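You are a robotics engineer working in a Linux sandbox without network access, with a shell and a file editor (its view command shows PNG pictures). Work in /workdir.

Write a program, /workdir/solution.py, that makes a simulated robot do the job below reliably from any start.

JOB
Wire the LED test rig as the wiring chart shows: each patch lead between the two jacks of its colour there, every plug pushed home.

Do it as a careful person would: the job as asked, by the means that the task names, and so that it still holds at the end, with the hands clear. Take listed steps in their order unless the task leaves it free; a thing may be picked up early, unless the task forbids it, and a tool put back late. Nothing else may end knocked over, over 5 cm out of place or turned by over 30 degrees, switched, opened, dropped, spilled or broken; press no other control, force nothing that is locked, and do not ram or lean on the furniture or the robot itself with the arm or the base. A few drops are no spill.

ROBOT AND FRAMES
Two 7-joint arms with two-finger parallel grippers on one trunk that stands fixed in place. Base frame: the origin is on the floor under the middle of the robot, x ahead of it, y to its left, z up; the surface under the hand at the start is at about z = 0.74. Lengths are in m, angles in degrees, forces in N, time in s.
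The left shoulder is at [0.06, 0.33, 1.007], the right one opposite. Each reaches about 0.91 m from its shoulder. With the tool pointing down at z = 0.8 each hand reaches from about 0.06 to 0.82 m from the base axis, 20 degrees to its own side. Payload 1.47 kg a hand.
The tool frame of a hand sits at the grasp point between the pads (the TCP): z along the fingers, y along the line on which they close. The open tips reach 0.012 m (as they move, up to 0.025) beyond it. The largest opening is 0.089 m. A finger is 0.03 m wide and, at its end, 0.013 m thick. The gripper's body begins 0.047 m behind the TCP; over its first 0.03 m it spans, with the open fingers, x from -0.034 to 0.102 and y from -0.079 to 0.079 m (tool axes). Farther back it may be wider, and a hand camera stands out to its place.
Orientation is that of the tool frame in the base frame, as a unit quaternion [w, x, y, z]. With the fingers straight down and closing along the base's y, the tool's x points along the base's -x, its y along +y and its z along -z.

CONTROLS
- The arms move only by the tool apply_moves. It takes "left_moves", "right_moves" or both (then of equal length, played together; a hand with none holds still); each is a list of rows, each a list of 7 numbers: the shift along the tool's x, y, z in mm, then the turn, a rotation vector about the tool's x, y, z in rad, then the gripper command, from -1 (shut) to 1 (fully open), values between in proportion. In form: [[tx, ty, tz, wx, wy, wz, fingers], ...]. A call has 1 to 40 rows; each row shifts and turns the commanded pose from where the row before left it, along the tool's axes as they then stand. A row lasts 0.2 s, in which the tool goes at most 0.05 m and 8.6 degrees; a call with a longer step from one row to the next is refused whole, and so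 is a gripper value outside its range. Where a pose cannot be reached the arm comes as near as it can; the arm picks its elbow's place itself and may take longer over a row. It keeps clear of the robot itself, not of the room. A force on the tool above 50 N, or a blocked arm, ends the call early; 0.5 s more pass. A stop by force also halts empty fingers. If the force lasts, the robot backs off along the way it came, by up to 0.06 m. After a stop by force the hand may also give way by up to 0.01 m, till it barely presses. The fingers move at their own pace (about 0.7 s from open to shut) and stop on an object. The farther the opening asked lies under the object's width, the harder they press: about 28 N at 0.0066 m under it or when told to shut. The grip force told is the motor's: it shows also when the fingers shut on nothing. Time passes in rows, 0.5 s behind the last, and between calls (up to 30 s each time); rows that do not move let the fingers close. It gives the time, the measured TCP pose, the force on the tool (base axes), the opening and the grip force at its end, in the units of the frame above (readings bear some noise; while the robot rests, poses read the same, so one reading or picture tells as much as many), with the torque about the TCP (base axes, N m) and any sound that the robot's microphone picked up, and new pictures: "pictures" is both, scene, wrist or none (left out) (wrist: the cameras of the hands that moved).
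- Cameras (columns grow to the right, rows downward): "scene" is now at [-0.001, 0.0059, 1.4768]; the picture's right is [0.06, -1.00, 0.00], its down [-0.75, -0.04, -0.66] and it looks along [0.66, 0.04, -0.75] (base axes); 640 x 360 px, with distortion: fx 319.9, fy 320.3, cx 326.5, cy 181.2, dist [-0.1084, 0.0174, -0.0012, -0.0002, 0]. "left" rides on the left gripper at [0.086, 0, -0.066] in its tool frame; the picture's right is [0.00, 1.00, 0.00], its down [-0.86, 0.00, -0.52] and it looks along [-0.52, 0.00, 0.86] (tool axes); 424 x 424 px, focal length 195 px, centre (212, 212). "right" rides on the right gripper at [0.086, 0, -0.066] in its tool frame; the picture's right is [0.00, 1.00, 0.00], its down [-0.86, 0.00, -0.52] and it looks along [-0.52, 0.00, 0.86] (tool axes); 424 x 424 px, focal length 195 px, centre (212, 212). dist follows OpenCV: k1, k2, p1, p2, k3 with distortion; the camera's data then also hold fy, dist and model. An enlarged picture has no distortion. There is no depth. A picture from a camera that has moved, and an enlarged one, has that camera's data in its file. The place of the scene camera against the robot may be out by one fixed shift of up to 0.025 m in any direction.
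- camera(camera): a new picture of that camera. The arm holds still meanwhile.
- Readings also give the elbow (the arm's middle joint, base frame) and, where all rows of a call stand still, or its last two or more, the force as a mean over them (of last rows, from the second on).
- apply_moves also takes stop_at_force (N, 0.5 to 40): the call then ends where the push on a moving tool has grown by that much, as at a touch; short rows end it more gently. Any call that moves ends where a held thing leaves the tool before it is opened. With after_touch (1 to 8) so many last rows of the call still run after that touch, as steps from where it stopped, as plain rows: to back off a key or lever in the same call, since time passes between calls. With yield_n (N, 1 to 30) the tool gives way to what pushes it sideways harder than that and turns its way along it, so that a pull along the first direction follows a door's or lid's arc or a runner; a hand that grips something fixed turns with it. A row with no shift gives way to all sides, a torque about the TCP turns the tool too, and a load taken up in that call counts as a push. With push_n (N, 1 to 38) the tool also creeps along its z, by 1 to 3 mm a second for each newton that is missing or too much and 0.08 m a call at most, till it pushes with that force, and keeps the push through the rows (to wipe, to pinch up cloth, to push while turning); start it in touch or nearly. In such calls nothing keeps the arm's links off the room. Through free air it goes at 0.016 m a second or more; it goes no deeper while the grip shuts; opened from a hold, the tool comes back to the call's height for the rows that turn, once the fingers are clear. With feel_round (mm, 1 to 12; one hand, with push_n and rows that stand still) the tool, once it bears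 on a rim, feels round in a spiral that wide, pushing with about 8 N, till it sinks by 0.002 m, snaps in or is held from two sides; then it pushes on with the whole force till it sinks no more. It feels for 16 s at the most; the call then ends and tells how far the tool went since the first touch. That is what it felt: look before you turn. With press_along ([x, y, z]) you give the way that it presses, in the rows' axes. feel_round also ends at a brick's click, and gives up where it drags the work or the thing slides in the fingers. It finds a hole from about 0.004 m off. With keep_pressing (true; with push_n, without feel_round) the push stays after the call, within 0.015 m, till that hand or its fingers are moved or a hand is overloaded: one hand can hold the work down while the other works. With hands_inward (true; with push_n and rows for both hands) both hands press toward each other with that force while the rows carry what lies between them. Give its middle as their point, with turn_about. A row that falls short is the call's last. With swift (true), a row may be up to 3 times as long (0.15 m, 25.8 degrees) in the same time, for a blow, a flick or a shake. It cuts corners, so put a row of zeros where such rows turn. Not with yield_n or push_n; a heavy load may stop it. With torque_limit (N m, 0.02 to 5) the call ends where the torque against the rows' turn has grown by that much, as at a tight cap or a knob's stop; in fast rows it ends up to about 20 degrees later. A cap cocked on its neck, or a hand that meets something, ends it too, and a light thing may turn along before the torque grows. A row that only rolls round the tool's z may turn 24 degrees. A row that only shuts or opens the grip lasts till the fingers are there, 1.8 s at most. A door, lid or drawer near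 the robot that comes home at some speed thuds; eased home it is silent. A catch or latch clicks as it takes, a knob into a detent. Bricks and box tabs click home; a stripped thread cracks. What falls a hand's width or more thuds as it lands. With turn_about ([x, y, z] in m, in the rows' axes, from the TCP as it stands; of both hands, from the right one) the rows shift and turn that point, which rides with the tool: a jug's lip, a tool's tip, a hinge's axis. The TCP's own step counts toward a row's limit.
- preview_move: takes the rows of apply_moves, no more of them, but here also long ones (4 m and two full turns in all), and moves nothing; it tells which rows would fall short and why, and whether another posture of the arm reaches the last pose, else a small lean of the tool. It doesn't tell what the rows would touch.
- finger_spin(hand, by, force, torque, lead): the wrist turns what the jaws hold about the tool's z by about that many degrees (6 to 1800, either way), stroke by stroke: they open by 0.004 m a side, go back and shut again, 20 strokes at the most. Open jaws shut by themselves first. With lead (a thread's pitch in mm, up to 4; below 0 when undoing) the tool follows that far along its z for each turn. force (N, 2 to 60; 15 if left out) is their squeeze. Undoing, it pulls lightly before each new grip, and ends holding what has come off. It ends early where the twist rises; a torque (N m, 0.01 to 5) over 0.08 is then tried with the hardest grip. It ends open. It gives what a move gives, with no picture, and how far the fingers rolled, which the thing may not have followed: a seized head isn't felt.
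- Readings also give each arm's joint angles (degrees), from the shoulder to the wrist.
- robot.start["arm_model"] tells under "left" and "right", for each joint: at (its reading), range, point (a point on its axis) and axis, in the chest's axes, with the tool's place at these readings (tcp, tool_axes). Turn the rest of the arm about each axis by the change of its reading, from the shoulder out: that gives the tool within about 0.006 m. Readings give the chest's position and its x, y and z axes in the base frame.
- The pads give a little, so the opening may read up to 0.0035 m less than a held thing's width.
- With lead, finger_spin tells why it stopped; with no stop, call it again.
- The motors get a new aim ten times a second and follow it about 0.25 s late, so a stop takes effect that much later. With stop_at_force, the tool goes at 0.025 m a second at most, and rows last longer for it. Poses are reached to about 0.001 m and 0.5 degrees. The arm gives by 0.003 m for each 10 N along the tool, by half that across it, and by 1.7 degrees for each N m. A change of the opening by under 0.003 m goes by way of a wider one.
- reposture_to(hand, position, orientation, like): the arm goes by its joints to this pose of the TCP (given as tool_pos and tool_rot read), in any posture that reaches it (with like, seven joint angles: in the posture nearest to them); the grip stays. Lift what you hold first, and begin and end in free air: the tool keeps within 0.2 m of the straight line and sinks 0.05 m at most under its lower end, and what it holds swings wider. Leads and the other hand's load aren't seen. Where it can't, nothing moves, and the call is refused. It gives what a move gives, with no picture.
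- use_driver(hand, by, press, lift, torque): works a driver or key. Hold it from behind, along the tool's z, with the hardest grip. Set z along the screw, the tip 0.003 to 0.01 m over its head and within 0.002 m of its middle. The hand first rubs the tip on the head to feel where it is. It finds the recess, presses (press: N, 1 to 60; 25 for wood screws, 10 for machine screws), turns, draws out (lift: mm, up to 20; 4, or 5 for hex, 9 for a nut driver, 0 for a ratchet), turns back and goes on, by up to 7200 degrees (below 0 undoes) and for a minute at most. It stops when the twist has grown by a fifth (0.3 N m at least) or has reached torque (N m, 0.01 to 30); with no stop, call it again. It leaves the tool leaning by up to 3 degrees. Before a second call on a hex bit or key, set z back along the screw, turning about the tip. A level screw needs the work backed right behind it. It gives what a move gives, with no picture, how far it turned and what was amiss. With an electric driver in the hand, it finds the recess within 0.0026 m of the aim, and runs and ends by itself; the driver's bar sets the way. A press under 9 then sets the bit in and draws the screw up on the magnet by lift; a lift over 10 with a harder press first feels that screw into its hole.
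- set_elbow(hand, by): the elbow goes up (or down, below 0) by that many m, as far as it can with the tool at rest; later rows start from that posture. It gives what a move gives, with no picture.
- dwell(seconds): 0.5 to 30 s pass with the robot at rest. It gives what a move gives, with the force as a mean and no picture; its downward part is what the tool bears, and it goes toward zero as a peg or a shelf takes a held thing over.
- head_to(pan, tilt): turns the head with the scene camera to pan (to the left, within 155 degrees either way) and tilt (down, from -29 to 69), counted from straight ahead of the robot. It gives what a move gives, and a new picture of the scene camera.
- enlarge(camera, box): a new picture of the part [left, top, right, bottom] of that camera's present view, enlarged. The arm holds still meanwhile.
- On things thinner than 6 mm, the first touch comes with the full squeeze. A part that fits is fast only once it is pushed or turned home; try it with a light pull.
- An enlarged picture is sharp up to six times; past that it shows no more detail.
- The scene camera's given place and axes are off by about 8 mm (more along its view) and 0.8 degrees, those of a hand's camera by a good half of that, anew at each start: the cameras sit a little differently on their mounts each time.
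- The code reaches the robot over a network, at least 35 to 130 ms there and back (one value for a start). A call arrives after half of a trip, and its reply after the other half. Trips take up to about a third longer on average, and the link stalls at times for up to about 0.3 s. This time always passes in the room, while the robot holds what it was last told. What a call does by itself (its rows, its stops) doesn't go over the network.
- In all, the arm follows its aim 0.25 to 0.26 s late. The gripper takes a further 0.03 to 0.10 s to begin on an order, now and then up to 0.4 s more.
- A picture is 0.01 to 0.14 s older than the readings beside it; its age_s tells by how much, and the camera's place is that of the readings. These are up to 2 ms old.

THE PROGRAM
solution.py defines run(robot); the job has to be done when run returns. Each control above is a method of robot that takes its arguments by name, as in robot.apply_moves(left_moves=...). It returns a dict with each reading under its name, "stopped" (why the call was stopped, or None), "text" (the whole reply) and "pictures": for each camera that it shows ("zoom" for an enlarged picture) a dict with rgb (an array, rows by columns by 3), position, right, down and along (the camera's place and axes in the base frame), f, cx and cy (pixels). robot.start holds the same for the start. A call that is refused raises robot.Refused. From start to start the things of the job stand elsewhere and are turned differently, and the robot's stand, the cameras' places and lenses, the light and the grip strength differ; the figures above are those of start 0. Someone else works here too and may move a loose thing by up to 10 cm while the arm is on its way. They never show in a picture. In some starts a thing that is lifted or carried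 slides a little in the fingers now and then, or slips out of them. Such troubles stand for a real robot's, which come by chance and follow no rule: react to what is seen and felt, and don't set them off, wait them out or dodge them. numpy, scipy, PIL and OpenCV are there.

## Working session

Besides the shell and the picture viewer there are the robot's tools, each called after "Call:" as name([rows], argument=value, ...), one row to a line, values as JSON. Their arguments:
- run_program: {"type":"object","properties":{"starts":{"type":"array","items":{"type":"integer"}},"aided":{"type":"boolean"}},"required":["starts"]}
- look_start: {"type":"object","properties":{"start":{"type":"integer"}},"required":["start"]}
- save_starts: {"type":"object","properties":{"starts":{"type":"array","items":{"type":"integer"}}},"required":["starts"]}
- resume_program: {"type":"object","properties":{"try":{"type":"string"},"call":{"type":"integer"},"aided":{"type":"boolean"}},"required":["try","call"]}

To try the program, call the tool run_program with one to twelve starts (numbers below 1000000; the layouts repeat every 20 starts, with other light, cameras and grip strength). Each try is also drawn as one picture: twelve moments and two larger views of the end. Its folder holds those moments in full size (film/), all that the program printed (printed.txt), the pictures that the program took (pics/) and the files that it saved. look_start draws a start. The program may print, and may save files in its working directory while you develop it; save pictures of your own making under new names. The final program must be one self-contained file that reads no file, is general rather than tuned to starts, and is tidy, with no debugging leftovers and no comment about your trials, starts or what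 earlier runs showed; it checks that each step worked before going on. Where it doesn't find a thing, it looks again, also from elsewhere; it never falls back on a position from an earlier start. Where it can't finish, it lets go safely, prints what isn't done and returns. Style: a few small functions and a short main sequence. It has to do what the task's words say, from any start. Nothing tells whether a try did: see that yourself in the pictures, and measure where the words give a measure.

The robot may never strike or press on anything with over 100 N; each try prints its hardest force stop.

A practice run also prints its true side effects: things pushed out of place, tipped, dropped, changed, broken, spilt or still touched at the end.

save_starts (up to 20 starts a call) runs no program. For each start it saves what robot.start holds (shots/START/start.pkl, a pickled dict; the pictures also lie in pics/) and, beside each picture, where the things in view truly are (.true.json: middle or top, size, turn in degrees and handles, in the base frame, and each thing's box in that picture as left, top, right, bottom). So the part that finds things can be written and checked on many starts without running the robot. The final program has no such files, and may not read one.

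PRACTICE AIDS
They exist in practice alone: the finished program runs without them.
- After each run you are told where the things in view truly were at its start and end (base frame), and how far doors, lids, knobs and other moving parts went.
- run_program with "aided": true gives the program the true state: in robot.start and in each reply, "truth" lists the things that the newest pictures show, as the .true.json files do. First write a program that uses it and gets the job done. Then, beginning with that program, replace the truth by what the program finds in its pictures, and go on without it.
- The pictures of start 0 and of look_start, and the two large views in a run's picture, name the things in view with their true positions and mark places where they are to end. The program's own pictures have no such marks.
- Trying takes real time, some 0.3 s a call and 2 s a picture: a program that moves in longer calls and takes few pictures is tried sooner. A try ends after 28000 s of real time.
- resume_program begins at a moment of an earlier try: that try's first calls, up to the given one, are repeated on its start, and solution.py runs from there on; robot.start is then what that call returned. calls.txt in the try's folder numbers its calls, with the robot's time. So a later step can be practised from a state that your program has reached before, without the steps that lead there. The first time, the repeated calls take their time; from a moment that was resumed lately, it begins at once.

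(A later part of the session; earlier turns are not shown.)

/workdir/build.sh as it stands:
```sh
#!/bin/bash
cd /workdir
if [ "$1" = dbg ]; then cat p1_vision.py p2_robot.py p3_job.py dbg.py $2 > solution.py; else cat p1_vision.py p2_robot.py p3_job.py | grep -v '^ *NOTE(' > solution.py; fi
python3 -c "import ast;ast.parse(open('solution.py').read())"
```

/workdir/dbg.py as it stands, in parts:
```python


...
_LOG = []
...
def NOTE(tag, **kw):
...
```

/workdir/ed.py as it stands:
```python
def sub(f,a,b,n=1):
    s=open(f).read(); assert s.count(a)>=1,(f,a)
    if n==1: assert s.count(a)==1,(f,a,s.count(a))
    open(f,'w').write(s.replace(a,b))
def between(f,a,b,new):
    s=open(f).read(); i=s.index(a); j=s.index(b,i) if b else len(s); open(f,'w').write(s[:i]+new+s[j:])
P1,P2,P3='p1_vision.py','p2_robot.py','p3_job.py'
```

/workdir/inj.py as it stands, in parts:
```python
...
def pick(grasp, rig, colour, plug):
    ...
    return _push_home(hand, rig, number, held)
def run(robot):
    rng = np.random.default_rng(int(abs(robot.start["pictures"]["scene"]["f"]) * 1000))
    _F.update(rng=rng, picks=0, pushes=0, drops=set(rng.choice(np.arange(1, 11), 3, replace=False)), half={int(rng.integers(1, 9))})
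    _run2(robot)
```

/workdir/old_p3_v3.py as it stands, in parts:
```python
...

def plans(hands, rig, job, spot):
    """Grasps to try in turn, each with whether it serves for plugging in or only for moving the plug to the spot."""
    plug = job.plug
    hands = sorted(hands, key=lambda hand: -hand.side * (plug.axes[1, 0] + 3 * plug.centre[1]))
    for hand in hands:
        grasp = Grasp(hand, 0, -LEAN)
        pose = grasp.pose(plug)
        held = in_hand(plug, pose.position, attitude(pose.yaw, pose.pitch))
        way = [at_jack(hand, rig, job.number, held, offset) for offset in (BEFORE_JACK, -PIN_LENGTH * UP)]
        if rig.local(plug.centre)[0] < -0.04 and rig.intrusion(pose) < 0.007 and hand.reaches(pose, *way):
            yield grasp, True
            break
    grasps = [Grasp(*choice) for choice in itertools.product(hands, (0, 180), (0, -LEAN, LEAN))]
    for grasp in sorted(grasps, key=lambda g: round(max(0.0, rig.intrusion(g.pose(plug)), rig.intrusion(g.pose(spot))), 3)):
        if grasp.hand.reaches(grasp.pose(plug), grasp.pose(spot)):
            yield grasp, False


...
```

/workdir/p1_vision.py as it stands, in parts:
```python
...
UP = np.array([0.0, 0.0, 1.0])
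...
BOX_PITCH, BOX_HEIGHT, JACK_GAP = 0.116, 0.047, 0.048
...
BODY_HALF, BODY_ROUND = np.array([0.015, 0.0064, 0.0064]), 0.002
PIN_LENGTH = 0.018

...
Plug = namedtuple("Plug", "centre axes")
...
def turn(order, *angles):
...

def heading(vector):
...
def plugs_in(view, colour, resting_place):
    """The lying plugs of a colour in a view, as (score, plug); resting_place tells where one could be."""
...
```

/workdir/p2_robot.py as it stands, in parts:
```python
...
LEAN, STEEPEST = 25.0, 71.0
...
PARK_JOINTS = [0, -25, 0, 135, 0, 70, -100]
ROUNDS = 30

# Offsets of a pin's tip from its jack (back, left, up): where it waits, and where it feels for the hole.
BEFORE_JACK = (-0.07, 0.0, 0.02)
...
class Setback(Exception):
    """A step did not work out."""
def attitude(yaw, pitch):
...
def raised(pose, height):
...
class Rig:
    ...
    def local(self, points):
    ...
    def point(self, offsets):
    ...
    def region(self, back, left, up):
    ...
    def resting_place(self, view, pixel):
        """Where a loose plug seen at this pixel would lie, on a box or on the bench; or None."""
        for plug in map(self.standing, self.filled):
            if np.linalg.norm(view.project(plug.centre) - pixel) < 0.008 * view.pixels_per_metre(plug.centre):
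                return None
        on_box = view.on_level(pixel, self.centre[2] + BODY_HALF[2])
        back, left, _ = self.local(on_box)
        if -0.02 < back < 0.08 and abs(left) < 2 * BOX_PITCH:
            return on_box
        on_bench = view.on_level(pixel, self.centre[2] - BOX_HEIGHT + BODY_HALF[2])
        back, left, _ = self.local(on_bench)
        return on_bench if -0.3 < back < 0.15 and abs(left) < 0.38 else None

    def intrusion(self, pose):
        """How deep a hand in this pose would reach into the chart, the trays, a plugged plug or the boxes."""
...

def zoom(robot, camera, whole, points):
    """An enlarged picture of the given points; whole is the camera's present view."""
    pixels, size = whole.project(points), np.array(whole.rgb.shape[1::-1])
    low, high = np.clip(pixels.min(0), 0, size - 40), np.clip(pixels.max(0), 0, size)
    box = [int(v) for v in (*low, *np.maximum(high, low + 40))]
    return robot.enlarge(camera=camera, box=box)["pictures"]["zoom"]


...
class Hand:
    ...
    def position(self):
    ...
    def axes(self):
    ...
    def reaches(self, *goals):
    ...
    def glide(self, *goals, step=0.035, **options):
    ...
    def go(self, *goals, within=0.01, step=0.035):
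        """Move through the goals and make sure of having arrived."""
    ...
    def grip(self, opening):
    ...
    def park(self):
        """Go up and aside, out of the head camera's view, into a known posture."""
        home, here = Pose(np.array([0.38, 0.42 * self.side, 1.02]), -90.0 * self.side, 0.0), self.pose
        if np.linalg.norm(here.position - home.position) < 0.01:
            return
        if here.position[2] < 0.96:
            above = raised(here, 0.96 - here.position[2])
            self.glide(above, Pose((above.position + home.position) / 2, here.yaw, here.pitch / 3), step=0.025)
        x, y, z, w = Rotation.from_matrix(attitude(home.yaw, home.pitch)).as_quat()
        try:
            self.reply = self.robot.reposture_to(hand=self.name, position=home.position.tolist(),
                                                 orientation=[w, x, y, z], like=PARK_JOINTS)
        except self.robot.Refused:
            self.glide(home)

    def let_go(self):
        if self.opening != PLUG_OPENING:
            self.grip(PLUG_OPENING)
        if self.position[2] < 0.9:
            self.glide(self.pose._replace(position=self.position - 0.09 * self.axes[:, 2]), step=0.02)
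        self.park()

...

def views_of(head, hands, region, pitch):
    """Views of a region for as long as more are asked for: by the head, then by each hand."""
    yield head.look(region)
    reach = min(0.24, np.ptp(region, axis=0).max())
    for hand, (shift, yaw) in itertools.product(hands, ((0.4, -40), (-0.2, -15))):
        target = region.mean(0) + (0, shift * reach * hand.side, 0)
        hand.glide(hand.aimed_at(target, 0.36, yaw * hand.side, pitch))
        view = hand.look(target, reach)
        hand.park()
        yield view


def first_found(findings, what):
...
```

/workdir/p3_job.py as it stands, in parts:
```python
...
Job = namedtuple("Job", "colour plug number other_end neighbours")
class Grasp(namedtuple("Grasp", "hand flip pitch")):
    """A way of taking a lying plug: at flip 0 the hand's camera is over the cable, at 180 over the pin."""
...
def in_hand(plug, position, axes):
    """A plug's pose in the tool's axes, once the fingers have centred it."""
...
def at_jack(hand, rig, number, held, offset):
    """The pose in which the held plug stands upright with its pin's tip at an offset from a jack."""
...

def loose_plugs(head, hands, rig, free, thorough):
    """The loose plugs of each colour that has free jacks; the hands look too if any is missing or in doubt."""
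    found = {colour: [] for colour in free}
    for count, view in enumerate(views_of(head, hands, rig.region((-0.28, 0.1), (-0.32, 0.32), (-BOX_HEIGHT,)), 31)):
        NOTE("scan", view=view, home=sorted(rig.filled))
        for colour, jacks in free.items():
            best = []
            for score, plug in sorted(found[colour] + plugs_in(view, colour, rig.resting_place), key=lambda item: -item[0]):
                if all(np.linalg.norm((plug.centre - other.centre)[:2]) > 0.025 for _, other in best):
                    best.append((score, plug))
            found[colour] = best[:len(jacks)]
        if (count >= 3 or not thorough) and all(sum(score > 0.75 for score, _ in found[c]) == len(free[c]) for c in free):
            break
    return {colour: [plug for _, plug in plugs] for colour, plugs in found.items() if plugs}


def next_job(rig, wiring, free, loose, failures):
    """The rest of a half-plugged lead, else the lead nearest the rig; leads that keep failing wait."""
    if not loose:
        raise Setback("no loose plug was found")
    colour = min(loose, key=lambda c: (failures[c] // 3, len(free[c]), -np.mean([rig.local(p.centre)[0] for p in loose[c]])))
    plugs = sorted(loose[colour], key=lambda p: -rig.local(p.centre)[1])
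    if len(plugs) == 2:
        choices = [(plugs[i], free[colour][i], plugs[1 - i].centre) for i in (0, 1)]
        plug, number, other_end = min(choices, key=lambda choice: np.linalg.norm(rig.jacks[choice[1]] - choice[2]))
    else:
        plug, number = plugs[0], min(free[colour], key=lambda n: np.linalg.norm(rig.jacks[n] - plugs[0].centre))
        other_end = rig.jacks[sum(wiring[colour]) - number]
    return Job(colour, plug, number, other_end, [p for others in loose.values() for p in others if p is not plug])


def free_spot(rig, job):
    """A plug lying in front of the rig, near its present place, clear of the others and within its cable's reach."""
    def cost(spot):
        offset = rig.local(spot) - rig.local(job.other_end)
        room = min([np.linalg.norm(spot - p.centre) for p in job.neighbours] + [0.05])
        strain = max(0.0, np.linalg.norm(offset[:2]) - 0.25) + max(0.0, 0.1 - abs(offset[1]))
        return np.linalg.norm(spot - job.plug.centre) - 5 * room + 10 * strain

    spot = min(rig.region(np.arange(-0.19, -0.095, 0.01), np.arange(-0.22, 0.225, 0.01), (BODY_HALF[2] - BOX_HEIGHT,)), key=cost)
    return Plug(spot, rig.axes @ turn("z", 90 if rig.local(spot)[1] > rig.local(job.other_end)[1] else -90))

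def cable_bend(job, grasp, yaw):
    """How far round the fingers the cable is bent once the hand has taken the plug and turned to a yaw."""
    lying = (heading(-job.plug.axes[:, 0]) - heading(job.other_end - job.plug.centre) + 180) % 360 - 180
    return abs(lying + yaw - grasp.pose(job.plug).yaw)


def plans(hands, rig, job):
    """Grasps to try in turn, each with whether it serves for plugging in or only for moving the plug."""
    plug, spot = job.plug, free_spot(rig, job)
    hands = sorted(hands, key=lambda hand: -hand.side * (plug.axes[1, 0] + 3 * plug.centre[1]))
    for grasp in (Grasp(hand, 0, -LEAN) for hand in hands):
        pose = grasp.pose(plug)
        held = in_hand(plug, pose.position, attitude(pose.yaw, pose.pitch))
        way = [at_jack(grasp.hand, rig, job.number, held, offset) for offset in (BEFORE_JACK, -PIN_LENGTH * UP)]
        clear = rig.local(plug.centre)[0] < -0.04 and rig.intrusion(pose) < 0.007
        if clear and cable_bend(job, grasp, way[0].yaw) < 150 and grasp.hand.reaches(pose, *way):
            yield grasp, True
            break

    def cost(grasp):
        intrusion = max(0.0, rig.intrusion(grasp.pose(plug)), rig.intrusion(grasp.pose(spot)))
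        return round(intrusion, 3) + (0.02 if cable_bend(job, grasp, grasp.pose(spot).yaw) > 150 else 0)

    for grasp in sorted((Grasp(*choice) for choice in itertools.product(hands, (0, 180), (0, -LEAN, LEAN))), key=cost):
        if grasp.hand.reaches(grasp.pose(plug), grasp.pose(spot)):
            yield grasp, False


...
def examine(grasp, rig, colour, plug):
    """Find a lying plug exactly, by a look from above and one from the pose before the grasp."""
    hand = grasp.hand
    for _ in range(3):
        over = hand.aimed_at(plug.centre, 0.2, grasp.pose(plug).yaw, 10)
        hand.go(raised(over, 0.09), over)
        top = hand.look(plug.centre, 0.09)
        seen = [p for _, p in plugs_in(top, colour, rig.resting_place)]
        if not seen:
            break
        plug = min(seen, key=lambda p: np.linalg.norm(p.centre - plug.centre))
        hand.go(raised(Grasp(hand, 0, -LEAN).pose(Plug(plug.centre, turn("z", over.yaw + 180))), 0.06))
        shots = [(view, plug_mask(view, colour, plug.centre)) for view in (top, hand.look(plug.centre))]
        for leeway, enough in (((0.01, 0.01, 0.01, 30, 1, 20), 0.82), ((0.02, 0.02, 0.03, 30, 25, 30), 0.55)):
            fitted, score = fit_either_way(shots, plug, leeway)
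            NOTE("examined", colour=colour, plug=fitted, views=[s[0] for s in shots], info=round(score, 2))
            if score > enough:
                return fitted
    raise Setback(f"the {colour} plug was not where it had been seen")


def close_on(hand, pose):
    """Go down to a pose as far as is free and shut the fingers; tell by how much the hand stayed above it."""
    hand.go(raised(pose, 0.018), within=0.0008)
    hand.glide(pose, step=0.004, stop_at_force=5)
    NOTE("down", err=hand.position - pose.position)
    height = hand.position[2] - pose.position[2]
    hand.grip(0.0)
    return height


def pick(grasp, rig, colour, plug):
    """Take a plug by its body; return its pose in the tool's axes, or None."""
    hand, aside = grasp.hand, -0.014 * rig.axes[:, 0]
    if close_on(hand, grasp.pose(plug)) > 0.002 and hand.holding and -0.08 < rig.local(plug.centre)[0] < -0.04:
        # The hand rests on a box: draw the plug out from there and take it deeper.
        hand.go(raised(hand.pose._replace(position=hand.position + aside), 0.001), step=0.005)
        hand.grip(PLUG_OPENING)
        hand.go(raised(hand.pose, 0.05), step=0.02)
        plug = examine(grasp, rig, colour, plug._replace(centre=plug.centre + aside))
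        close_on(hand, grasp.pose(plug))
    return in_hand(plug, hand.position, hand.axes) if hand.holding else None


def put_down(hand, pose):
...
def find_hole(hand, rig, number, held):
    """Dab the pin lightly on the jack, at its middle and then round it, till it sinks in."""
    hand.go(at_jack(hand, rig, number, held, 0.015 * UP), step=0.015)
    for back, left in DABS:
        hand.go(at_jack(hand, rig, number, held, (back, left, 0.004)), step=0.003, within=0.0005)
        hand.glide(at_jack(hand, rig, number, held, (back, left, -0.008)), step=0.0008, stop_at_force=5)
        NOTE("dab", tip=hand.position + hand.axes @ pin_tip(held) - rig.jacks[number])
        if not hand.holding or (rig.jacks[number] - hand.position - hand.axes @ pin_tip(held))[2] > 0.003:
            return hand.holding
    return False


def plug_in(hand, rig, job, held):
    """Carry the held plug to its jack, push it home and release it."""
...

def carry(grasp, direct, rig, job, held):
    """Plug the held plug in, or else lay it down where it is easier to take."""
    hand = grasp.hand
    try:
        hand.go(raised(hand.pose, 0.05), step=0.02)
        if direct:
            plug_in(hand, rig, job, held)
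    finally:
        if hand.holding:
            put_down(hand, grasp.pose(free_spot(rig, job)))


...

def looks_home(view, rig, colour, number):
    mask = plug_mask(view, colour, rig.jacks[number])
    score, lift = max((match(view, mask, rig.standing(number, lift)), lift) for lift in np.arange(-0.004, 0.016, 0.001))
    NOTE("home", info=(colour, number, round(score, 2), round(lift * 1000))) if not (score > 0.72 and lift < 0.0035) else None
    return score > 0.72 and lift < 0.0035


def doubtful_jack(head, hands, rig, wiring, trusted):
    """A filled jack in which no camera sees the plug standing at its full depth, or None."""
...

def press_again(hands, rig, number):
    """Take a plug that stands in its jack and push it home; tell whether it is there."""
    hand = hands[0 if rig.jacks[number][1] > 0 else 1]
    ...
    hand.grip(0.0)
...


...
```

```bash
cd /workdir && python3 - <<'E'
from ed import *
between(P2,'''        x, y, z, w = Rotation.from_matrix(attitude(home''','    def let_go','''        x, y, z, w = Rotation.from_matrix(attitude(home.yaw, home.pitch)).as_quat()
        for height in (0.04, 0.08, 0.12):
            try:
                self.reply = self.robot.reposture_to(hand=self.name, position=home.position.tolist(),
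                                                     orientation=[w, x, y, z], like=PARK_JOINTS)
                return
            except self.robot.Refused:
                self.glide(raised(home, height))

''')
sub(P2,'''def views_of(head''','''def nearer_first(hands, point):
    return sorted(hands, key=lambda hand: -hand.side * point[1])


def views_of(head''')
sub(P2,'itertools.product(hands, ((0.4, -40), (-0.2, -15)))','itertools.product(nearer_first(hands, region.mean(0)), ((0.4, -40), (-0.2, -15)))')
between(P3,'def loose_plugs(','def cable_bend(','''def loose_plugs(head, hands, rig, free, thorough):
    """The loose plugs of each colour that has free jacks; the hands look too if any is missing or in doubt."""
    found = {colour: [] for colour in free}
    for count, view in enumerate(views_of(head, hands, rig.region((-0.28, 0.1), (-0.32, 0.32), (-BOX_HEIGHT,)), 31)):
        NOTE("scan", view=view, home=sorted(rig.filled))
        for colour, jacks in free.items():
            best = []
            for score, plug in sorted(found[colour] + plugs_in(view, colour, rig.resting_place), key=lambda item: -item[0]):
                if all(np.linalg.norm((plug.centre - other.centre)[:2]) > 0.025 for _, other in best):
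                    best.append((score, plug))
            found[colour] = best[:len(jacks)]
        if (count >= 3 or not thorough) and all(sum(score > 0.75 for score, _ in found[c]) == len(free[c]) for c in free):
            break
    return {colour: [plug for _, plug in plugs] for colour, plugs in found.items()}


def next_colour(rig, free, loose, failures):
    """A half-plugged lead, else the lead nearest the rig; leads that keep failing wait."""
    def urgency(colour):
        return failures[colour] // 6, len(free[colour]), -max((rig.local(p.centre)[0] for p in loose[colour]), default=-1)

    return min(free, key=urgency)


def next_job(rig, colour, pair, loose, other_end_first):
    """The plug of a lead to take next; of two loose ends, the one that leaves the cable more slack."""
    plugs, free = sorted(loose[colour], key=lambda p: -rig.local(p.centre)[1]), sorted(set(pair) - rig.filled)
    if not plugs:
        raise Setback(f"no loose {colour} plug was found")
    if len(plugs) == 2:
        choices = [(plugs[i], free[i], plugs[1 - i].centre) for i in (0, 1)]
        choices.sort(key=lambda choice: np.linalg.norm(rig.jacks[choice[1]] - choice[2]), reverse=other_end_first)
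        plug, number, other_end = choices[0]
    else:
        plug, number = plugs[0], min(free, key=lambda n: np.linalg.norm(rig.jacks[n] - plugs[0].centre))
        other_end = rig.jacks[sum(pair) - number]
    return Job(colour, plug, number, other_end, [p for others in loose.values() for p in others if p is not plug])


def free_spot(rig, near, other_end, neighbours):
    """A plug lying in front of the rig near a point, clear of its neighbours and within its cable's reach."""
    def cost(spot):
        offset = rig.local(spot) - rig.local(other_end)
        room = min([np.linalg.norm(spot - p.centre) for p in neighbours] + [0.05])
        strain = max(0.0, np.linalg.norm(offset[:2]) - 0.25) + max(0.0, 0.1 - abs(offset[1]))
        return np.linalg.norm(spot - near) - 5 * room + 10 * strain

    spot = min(rig.region(np.arange(-0.19, -0.095, 0.01), np.arange(-0.2, 0.205, 0.01), (LYING,)), key=cost)
    return Plug(spot, rig.axes @ turn("z", 90 if rig.local(spot)[1] > rig.local(other_end)[1] else -90))


''')
sub(P2,'ROUNDS = 30\n','ROUNDS = 40\nLYING = BODY_HALF[2] - BOX_HEIGHT\n')
sub(P2,'self.centre[2] - BOX_HEIGHT + BODY_HALF[2])','self.centre[2] + LYING)')
sub(P3,'''def plans(hands, rig, job):
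    """Grasps to try in turn, each with whether it serves for plugging in or only for moving the plug."""
    plug, spot = job.plug, free_spot(rig, job)
    hands = sorted(hands, key=lambda hand: -hand.side * (plug.axes[1, 0] + 3 * plug.centre[1]))
''','''def plans(hands, rig, job, spot):
    """Grasps to try in turn, each with whether it serves for plugging in or only for moving the plug to the spot."""
    plug = job.plug
    hands = nearer_first(hands, plug.centre + 0.33 * plug.axes[:, 0])
''')
sub(P3,'''        if grasp.hand.reaches(grasp.pose(plug), grasp.pose(spot)):''','''        if cost(grasp) < 0.025 and grasp.hand.reaches(grasp.pose(plug), grasp.pose(spot)):''')
sub(P3,'''        hand.go(raised(Grasp(hand, 0, -LEAN).pose(Plug(plug.centre, turn("z", over.yaw + 180))), 0.06))
''','''        hand.go(rig.clear_above(Grasp(hand, 0, -LEAN).pose(Plug(plug.centre, turn("z", over.yaw + 180))), 0.06))
''')
sub(P3,'def close_on(hand, pose):','def close_on(hand, rig, pose):')
sub(P3,'close_on(hand, grasp','close_on(hand, rig, grasp',0)
sub(P3,'hand.go(raised(pose, 0.018), within=0.0008)','hand.go(rig.clear_above(pose, 0.018), within=0.0008)')
sub(P2,'''

def zoom(''','''
    def clear_above(self, pose, height):
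        """The pose raised by a height, or by more if the hand would not be clear there."""
        return raised(pose, max(height, self.intrusion(pose) + 0.008))


def zoom(''')
sub(P3,'(back, left, 0.004)), step=0.003','(back, left, 0.006)), step=0.003')
between(P3,'def carry(','def looks_home(','''def carry(grasp, direct, rig, job, held, spot):
    """Plug the held plug in, or else lay it down at the spot, where it is easier to take."""
    hand = grasp.hand
    try:
        hand.go(raised(hand.pose, 0.05), step=0.02)
        if direct:
            plug_in(hand, rig, job, held)
    finally:
        if hand.holding:
            put_down(hand, grasp.pose(spot))


def do_job(hands, rig, job):
    """Take the job's plug and carry it; plan anew if it lies otherwise than thought or is not caught."""
    missed = []
    for _ in range(3):
        spot = free_spot(rig, job.plug.centre, job.other_end, job.neighbours)
        grasp, direct = first_found((plan for plan in plans(hands, rig, job, spot) if plan not in missed), "a grasp")
        NOTE("event", info=(grasp.hand.name, grasp.flip, grasp.pitch, round(rig.intrusion(grasp.pose(job.plug)), 3), np.round(1000 * rig.local(job.plug.centre)), round(heading(job.plug.axes[:, 0])), np.round(1000 * rig.local(spot.centre)))) if not direct else None
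        thought, job = job.plug, job._replace(plug=examine(grasp, rig, job.colour, job.plug))
        if np.linalg.norm(job.plug.centre - thought.centre) < 0.015 and job.plug.axes[:, 0] @ thought.axes[:, 0] > 0.9:
            held = pick(grasp, rig, job.colour, job.plug)
            if held is not None:
                return carry(grasp, direct, rig, job, held, spot)
            missed.append((grasp, direct))
        NOTE("event", info=("replan", len(missed), np.round(1000 * (job.plug.centre - thought.centre)), np.round(job.plug.axes[:, 0], 2)))
        grasp.hand.let_go()
    raise Setback(f"the {job.colour} plug could not be taken")


# ---------------------------------------------------------------- plugs that are in

''')
between(P3,'def press_again(','def run(','''def take_standing(hands, rig, number):
    """Shut the nearer hand on the plug in a jack, which then no longer counts as filled; return the grasp."""
    grasp, lying = Grasp(nearer_first(hands, rig.jacks[number])[0], 0, -LEAN), Plug(np.zeros(3), np.eye(3))
    hand, pose = grasp.hand, grasp.pose(lying)
    held = in_hand(lying, pose.position, attitude(pose.yaw, pose.pitch))
    front = at_jack(hand, rig, number, held, (BEFORE_JACK[0], 0, -0.008))
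    hand.go(raised(front, 0.1), front)
    hand.glide(at_jack(hand, rig, number, held, (0, 0, -0.008)), step=0.005, stop_at_force=6)
    hand.grip(0.0)
    rig.filled.remove(number)
    if not hand.holding:
        raise Setback("a plug was no longer in its jack")
    return grasp


def press_again(hands, rig, number):
    """Take the plug in a jack and push it down till it bottoms."""
    hand = take_standing(hands, rig, number).hand
    if not hand.glide(raised(hand.pose, -0.028), step=0.0015, stop_at_force=16):
        rig.filled.add(number)


def start_over(hands, rig, number, neighbours):
    """Pull out the one plugged end of a lead, lift the whole lead clear and lay it out on the bench."""
    grasp = take_standing(hands, rig, number)
    hand, landing = grasp.hand, rig.point((-0.1, -0.1 * grasp.hand.side, LYING))
    spot = free_spot(rig, rig.point((-0.1, 0.2 * hand.side, LYING)), landing, neighbours)
    arc = [grasp.pose(spot._replace(centre=landing + np.sin(a) * (spot.centre - landing) + np.cos(a) * LEAD_LENGTH * UP))
           for a in np.radians((0, 25, 50, 75))]
    hand.glide(raised(hand.pose, 0.04), step=0.003)
    if hand.glide(raised(hand.pose, 0.2), raised(arc[0], 0.07), step=0.01, stop_at_force=15):
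        hand.glide(*arc, step=0.01)
    put_down(hand, grasp.pose(spot))


# ---------------------------------------------------------------- the job

def advance(head, hands, rig, wiring, failures, stalled):
    """Take the next step with one lead; stalled counts the steps in a row that brought nothing."""
    free = {colour: set(pair) - rig.filled for colour, pair in wiring.items() if set(pair) - rig.filled}
    loose = loose_plugs(head, hands, rig, free, thorough=stalled % 4 == 2)
    colour = next_colour(rig, free, loose, failures)
    plugged = rig.filled.intersection(wiring[colour])
    failures[colour] += 1
    if plugged and stalled % 4 == 3:
        NOTE("event", info=("start over", colour))
        start_over(hands, rig, min(plugged), [plug for other in loose if other != colour for plug in loose[other]])
    else:
        job = next_job(rig, colour, wiring[colour], loose, other_end_first=stalled % 4 == 3)
        NOTE("job", colour=job.colour, plug=job.plug, number=job.number, info=(job.colour, job.number))
        do_job(hands, rig, job)


def wire(head, hands, rig, wiring):
    """Plug in one plug after the other, and keep checking those that are in."""
    failures, pressed, stalled = dict.fromkeys(wiring, 0), set(), 0
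    for _ in range(ROUNDS):
        before = set(rig.filled)
        try:
            if (doubt := doubtful_jack(head, hands, rig, wiring, pressed)) is not None:
                NOTE("event", info=("doubt", doubt))
                pressed.add(doubt)
                press_again(hands, rig, doubt)
            elif len(rig.filled) < len(rig.jacks):
                advance(head, hands, rig, wiring, failures, stalled)
                stalled += 1
            else:
                return
        except (Setback, head.robot.Refused) as setback:
            NOTE("setback", info=str(setback))
            print(f"Trying again: {setback}.")
            stalled += 1
        if rig.filled != before:
            pressed, stalled = set(), 0
        for hand in hands:
            hand.let_go()


''')
sub(P1,'PIN_LENGTH = 0.018','PIN_LENGTH, LEAD_LENGTH = 0.018, 0.38')
s=open(P3).read().replace('failures[colour] // 6','tries[colour] // 8').replace('failures','tries'); open(P3,'w').write(s)
E
./build.sh dbg inj.py
```

```text
(no output)
```

Call:
run_program(starts=[14,16], aided=true)

```text
start 14: the program ran to its end; ended at 951 s after 484 calls; force stops 0; side effects: none; picture: runs/022_start14/film.png
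truly, at the start (base frame, m): red patch lead middle [0.548, -0.029, 0.743]; red banana plug middle [0.548, 0.164, 0.746], turned -81.0 degrees; red banana plug middle [0.547, -0.221, 0.746], turned -79.0 degrees; yellow patch lead middle [0.434, -0.03, 0.743]; yellow banana plug middle [0.435, 0.163, 0.746], turned -107.0 degrees; yellow banana plug middle [0.433, -0.222, 0.746], turned -80.0 degrees; green patch lead middle [0.579, -0.038, 0.743]; green banana plug middle [0.579, 0.155, 0.746], turned -77.0 degrees; green banana plug middle [0.579, -0.23, 0.746], turned -73.0 degrees; blue patch lead middle [0.474, 0.015, 0.743]; blue banana plug middle [0.476, 0.208, 0.746], turned -109.0 degrees; blue banana plug middle [0.472, -0.177, 0.746], turned -77.0 degrees; smoothing capacitor middle [0.465, 0.276, 0.765], turned -90.0 degrees; heat sink middle [0.545, 0.28, 0.791], turned -90.0 degrees; smoothing capacitor middle [0.465, 0.33, 0.765], turned -90.0 degrees; fuse carrier middle [0.545, 0.333, 0.765], turned -90.0 degrees
truly, at the end (base frame, m): red patch lead middle [0.641, 0.019, 0.839]; red banana plug middle [0.646, -0.069, 0.795], turned -169.0 degrees; red banana plug middle [0.646, 0.163, 0.795], turned 14.0 degrees; yellow patch lead middle [0.645, -0.173, 0.83]; yellow banana plug middle [0.646, -0.116, 0.795], turned 9.0 degrees; yellow banana plug middle [0.646, -0.185, 0.795], turned -174.0 degrees; green patch lead middle [0.659, -0.092, 0.857]; green banana plug middle [0.646, 0.047, 0.795], turned -10.0 degrees; green banana plug middle [0.646, -0.233, 0.795], turned -176.0 degrees; blue patch lead middle [0.64, 0.088, 0.817]; blue banana plug middle [0.646, 0.115, 0.795], turned -7.0 degrees; blue banana plug middle [0.646, -0.001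, 0.795], turned -167.0 degrees; yellow duster middle [0.399, -0.441, 0.761]; square rectifier middle [0.465, 0.384, 0.755], turned -90.0 degrees; smoothing capacitor middle [0.465, 0.33, 0.765], turned -90.0 degrees; cube relay middle [0.545, 0.384, 0.78], turned -90.0 degrees
Trying again: the red plug slipped in the fingers.
Trying again: a grasp was not found.
Trying again: a grasp was not found.
Trying again: a grasp was not found.
Trying again: the blue plug slipped in the fingers.
All four leads are plugged in.

start 16: the program ran to its end; ended at 1157 s after 638 calls; force stops 0; side effects: none; picture: runs/022_start16/film.png
truly, at the start (base frame, m): red patch lead middle [0.536, -0.024, 0.743]; red banana plug middle [0.535, 0.169, 0.746], turned -81.0 degrees; red banana plug middle [0.537, -0.216, 0.746], turned -79.0 degrees; yellow patch lead middle [0.446, -0.037, 0.743]; yellow banana plug middle [0.458, 0.155, 0.746], turned -110.0 degrees; yellow banana plug middle [0.434, -0.229, 0.746], turned -83.0 degrees; green patch lead middle [0.584, -0.03, 0.743]; green banana plug middle [0.583, 0.163, 0.746], turned -76.0 degrees; green banana plug middle [0.585, -0.222, 0.746], turned -73.0 degrees; blue patch lead middle [0.492, -0.008, 0.743]; blue banana plug middle [0.493, 0.184, 0.746], turned -109.0 degrees; blue banana plug middle [0.489, -0.201, 0.746], turned -77.0 degrees; heat sink middle [0.545, 0.28, 0.791], turned -90.0 degrees; smoothing capacitor middle [0.465, 0.276, 0.765], turned -90.0 degrees; smoothing capacitor middle [0.465, 0.33, 0.765], turned -90.0 degrees; fuse carrier middle [0.545, 0.333, 0.765], turned -90.0 degrees
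truly, at the end (base frame, m): red patch lead middle [0.668, 0.056, 0.846]; red banana plug middle [0.646, 0.163, 0.795], turned -7.0 degrees; red banana plug middle [0.646, -0.069, 0.795], turned -167.0 degrees; yellow patch lead middle [0.64, -0.093, 0.839]; yellow banana plug middle [0.646, -0.117, 0.795], turned 76.0 degrees; yellow banana plug middle [0.646, -0.185, 0.795], turned 95.0 degrees; green patch lead middle [0.658, -0.085, 0.853]; green banana plug middle [0.646, 0.047, 0.795], turned -15.0 degrees; green banana plug middle [0.646, -0.233, 0.795], turned -174.0 degrees; blue patch lead middle [0.638, 0.035, 0.833]; blue banana plug middle [0.646, 0.115, 0.795], turned -164.0 degrees; blue banana plug middle [0.646, -0.001, 0.795], turned 108.0 degrees; yellow duster middle [0.399, -0.441, 0.761]; square rectifier middle [0.465, 0.384, 0.755], turned -90.0 degrees; smoothing capacitor middle [0.465, 0.33, 0.765], turned -90.0 degrees; cube relay middle [0.545, 0.384, 0.78], turned -90.0 degrees
Trying again: the red plug slipped in the fingers.
Trying again: the red plug slipped in the fingers.
Trying again: the blue plug slipped in the fingers.
Trying again: a grasp was not found.
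Trying again: a grasp was not found.
Trying again: a grasp was not found.
Trying again: the yellow plug did not go in.
Trying again: the yellow plug could not be taken.
All four leads are plugged in.
```

```bash
cd /workdir && ls && cat build.sh && wc -l p1_vision.py p2_robot.py p3_job.py
```

```text
ana.py
build.sh
camoff.py
cases.pkl
dbg.py
ed.py
exp.py
final.py
fit_test.py
geo.py
good_v4.py
hold2.py
home2.py
home_test.py
hue.py
hue2.py
hue3.py
hue4.py
inhand.py
inj.py
kin.py
lib.py
main.py
mont.py
moved.py
old_p1_v3.py
old_p1_v4.py
old_p2_v3.py
old_p2_v4.py
old_p3_v3.py
old_p3_v4.py
p1_vision.py
p2_old.py
p2_robot.py
p2_v2.py
p3_job.py
parks.py
pic.py
pics
rep.py
runs
scan_test.py
sheet.py
shots
solution.py
start0
stress.py
t1.py
t2.py
vis.py
viz
#!/bin/bash
cd /workdir
if [ "$1" = dbg ]; then cat p1_vision.py p2_robot.py p3_job.py dbg.py $2 > solution.py; else cat p1_vision.py p2_robot.py p3_job.py | grep -v '^ *NOTE(' > solution.py; fi
python3 -c "import ast;ast.parse(open('solution.py').read())"
  363 p1_vision.py
  287 p2_robot.py
  360 p3_job.py
 1010 total
```

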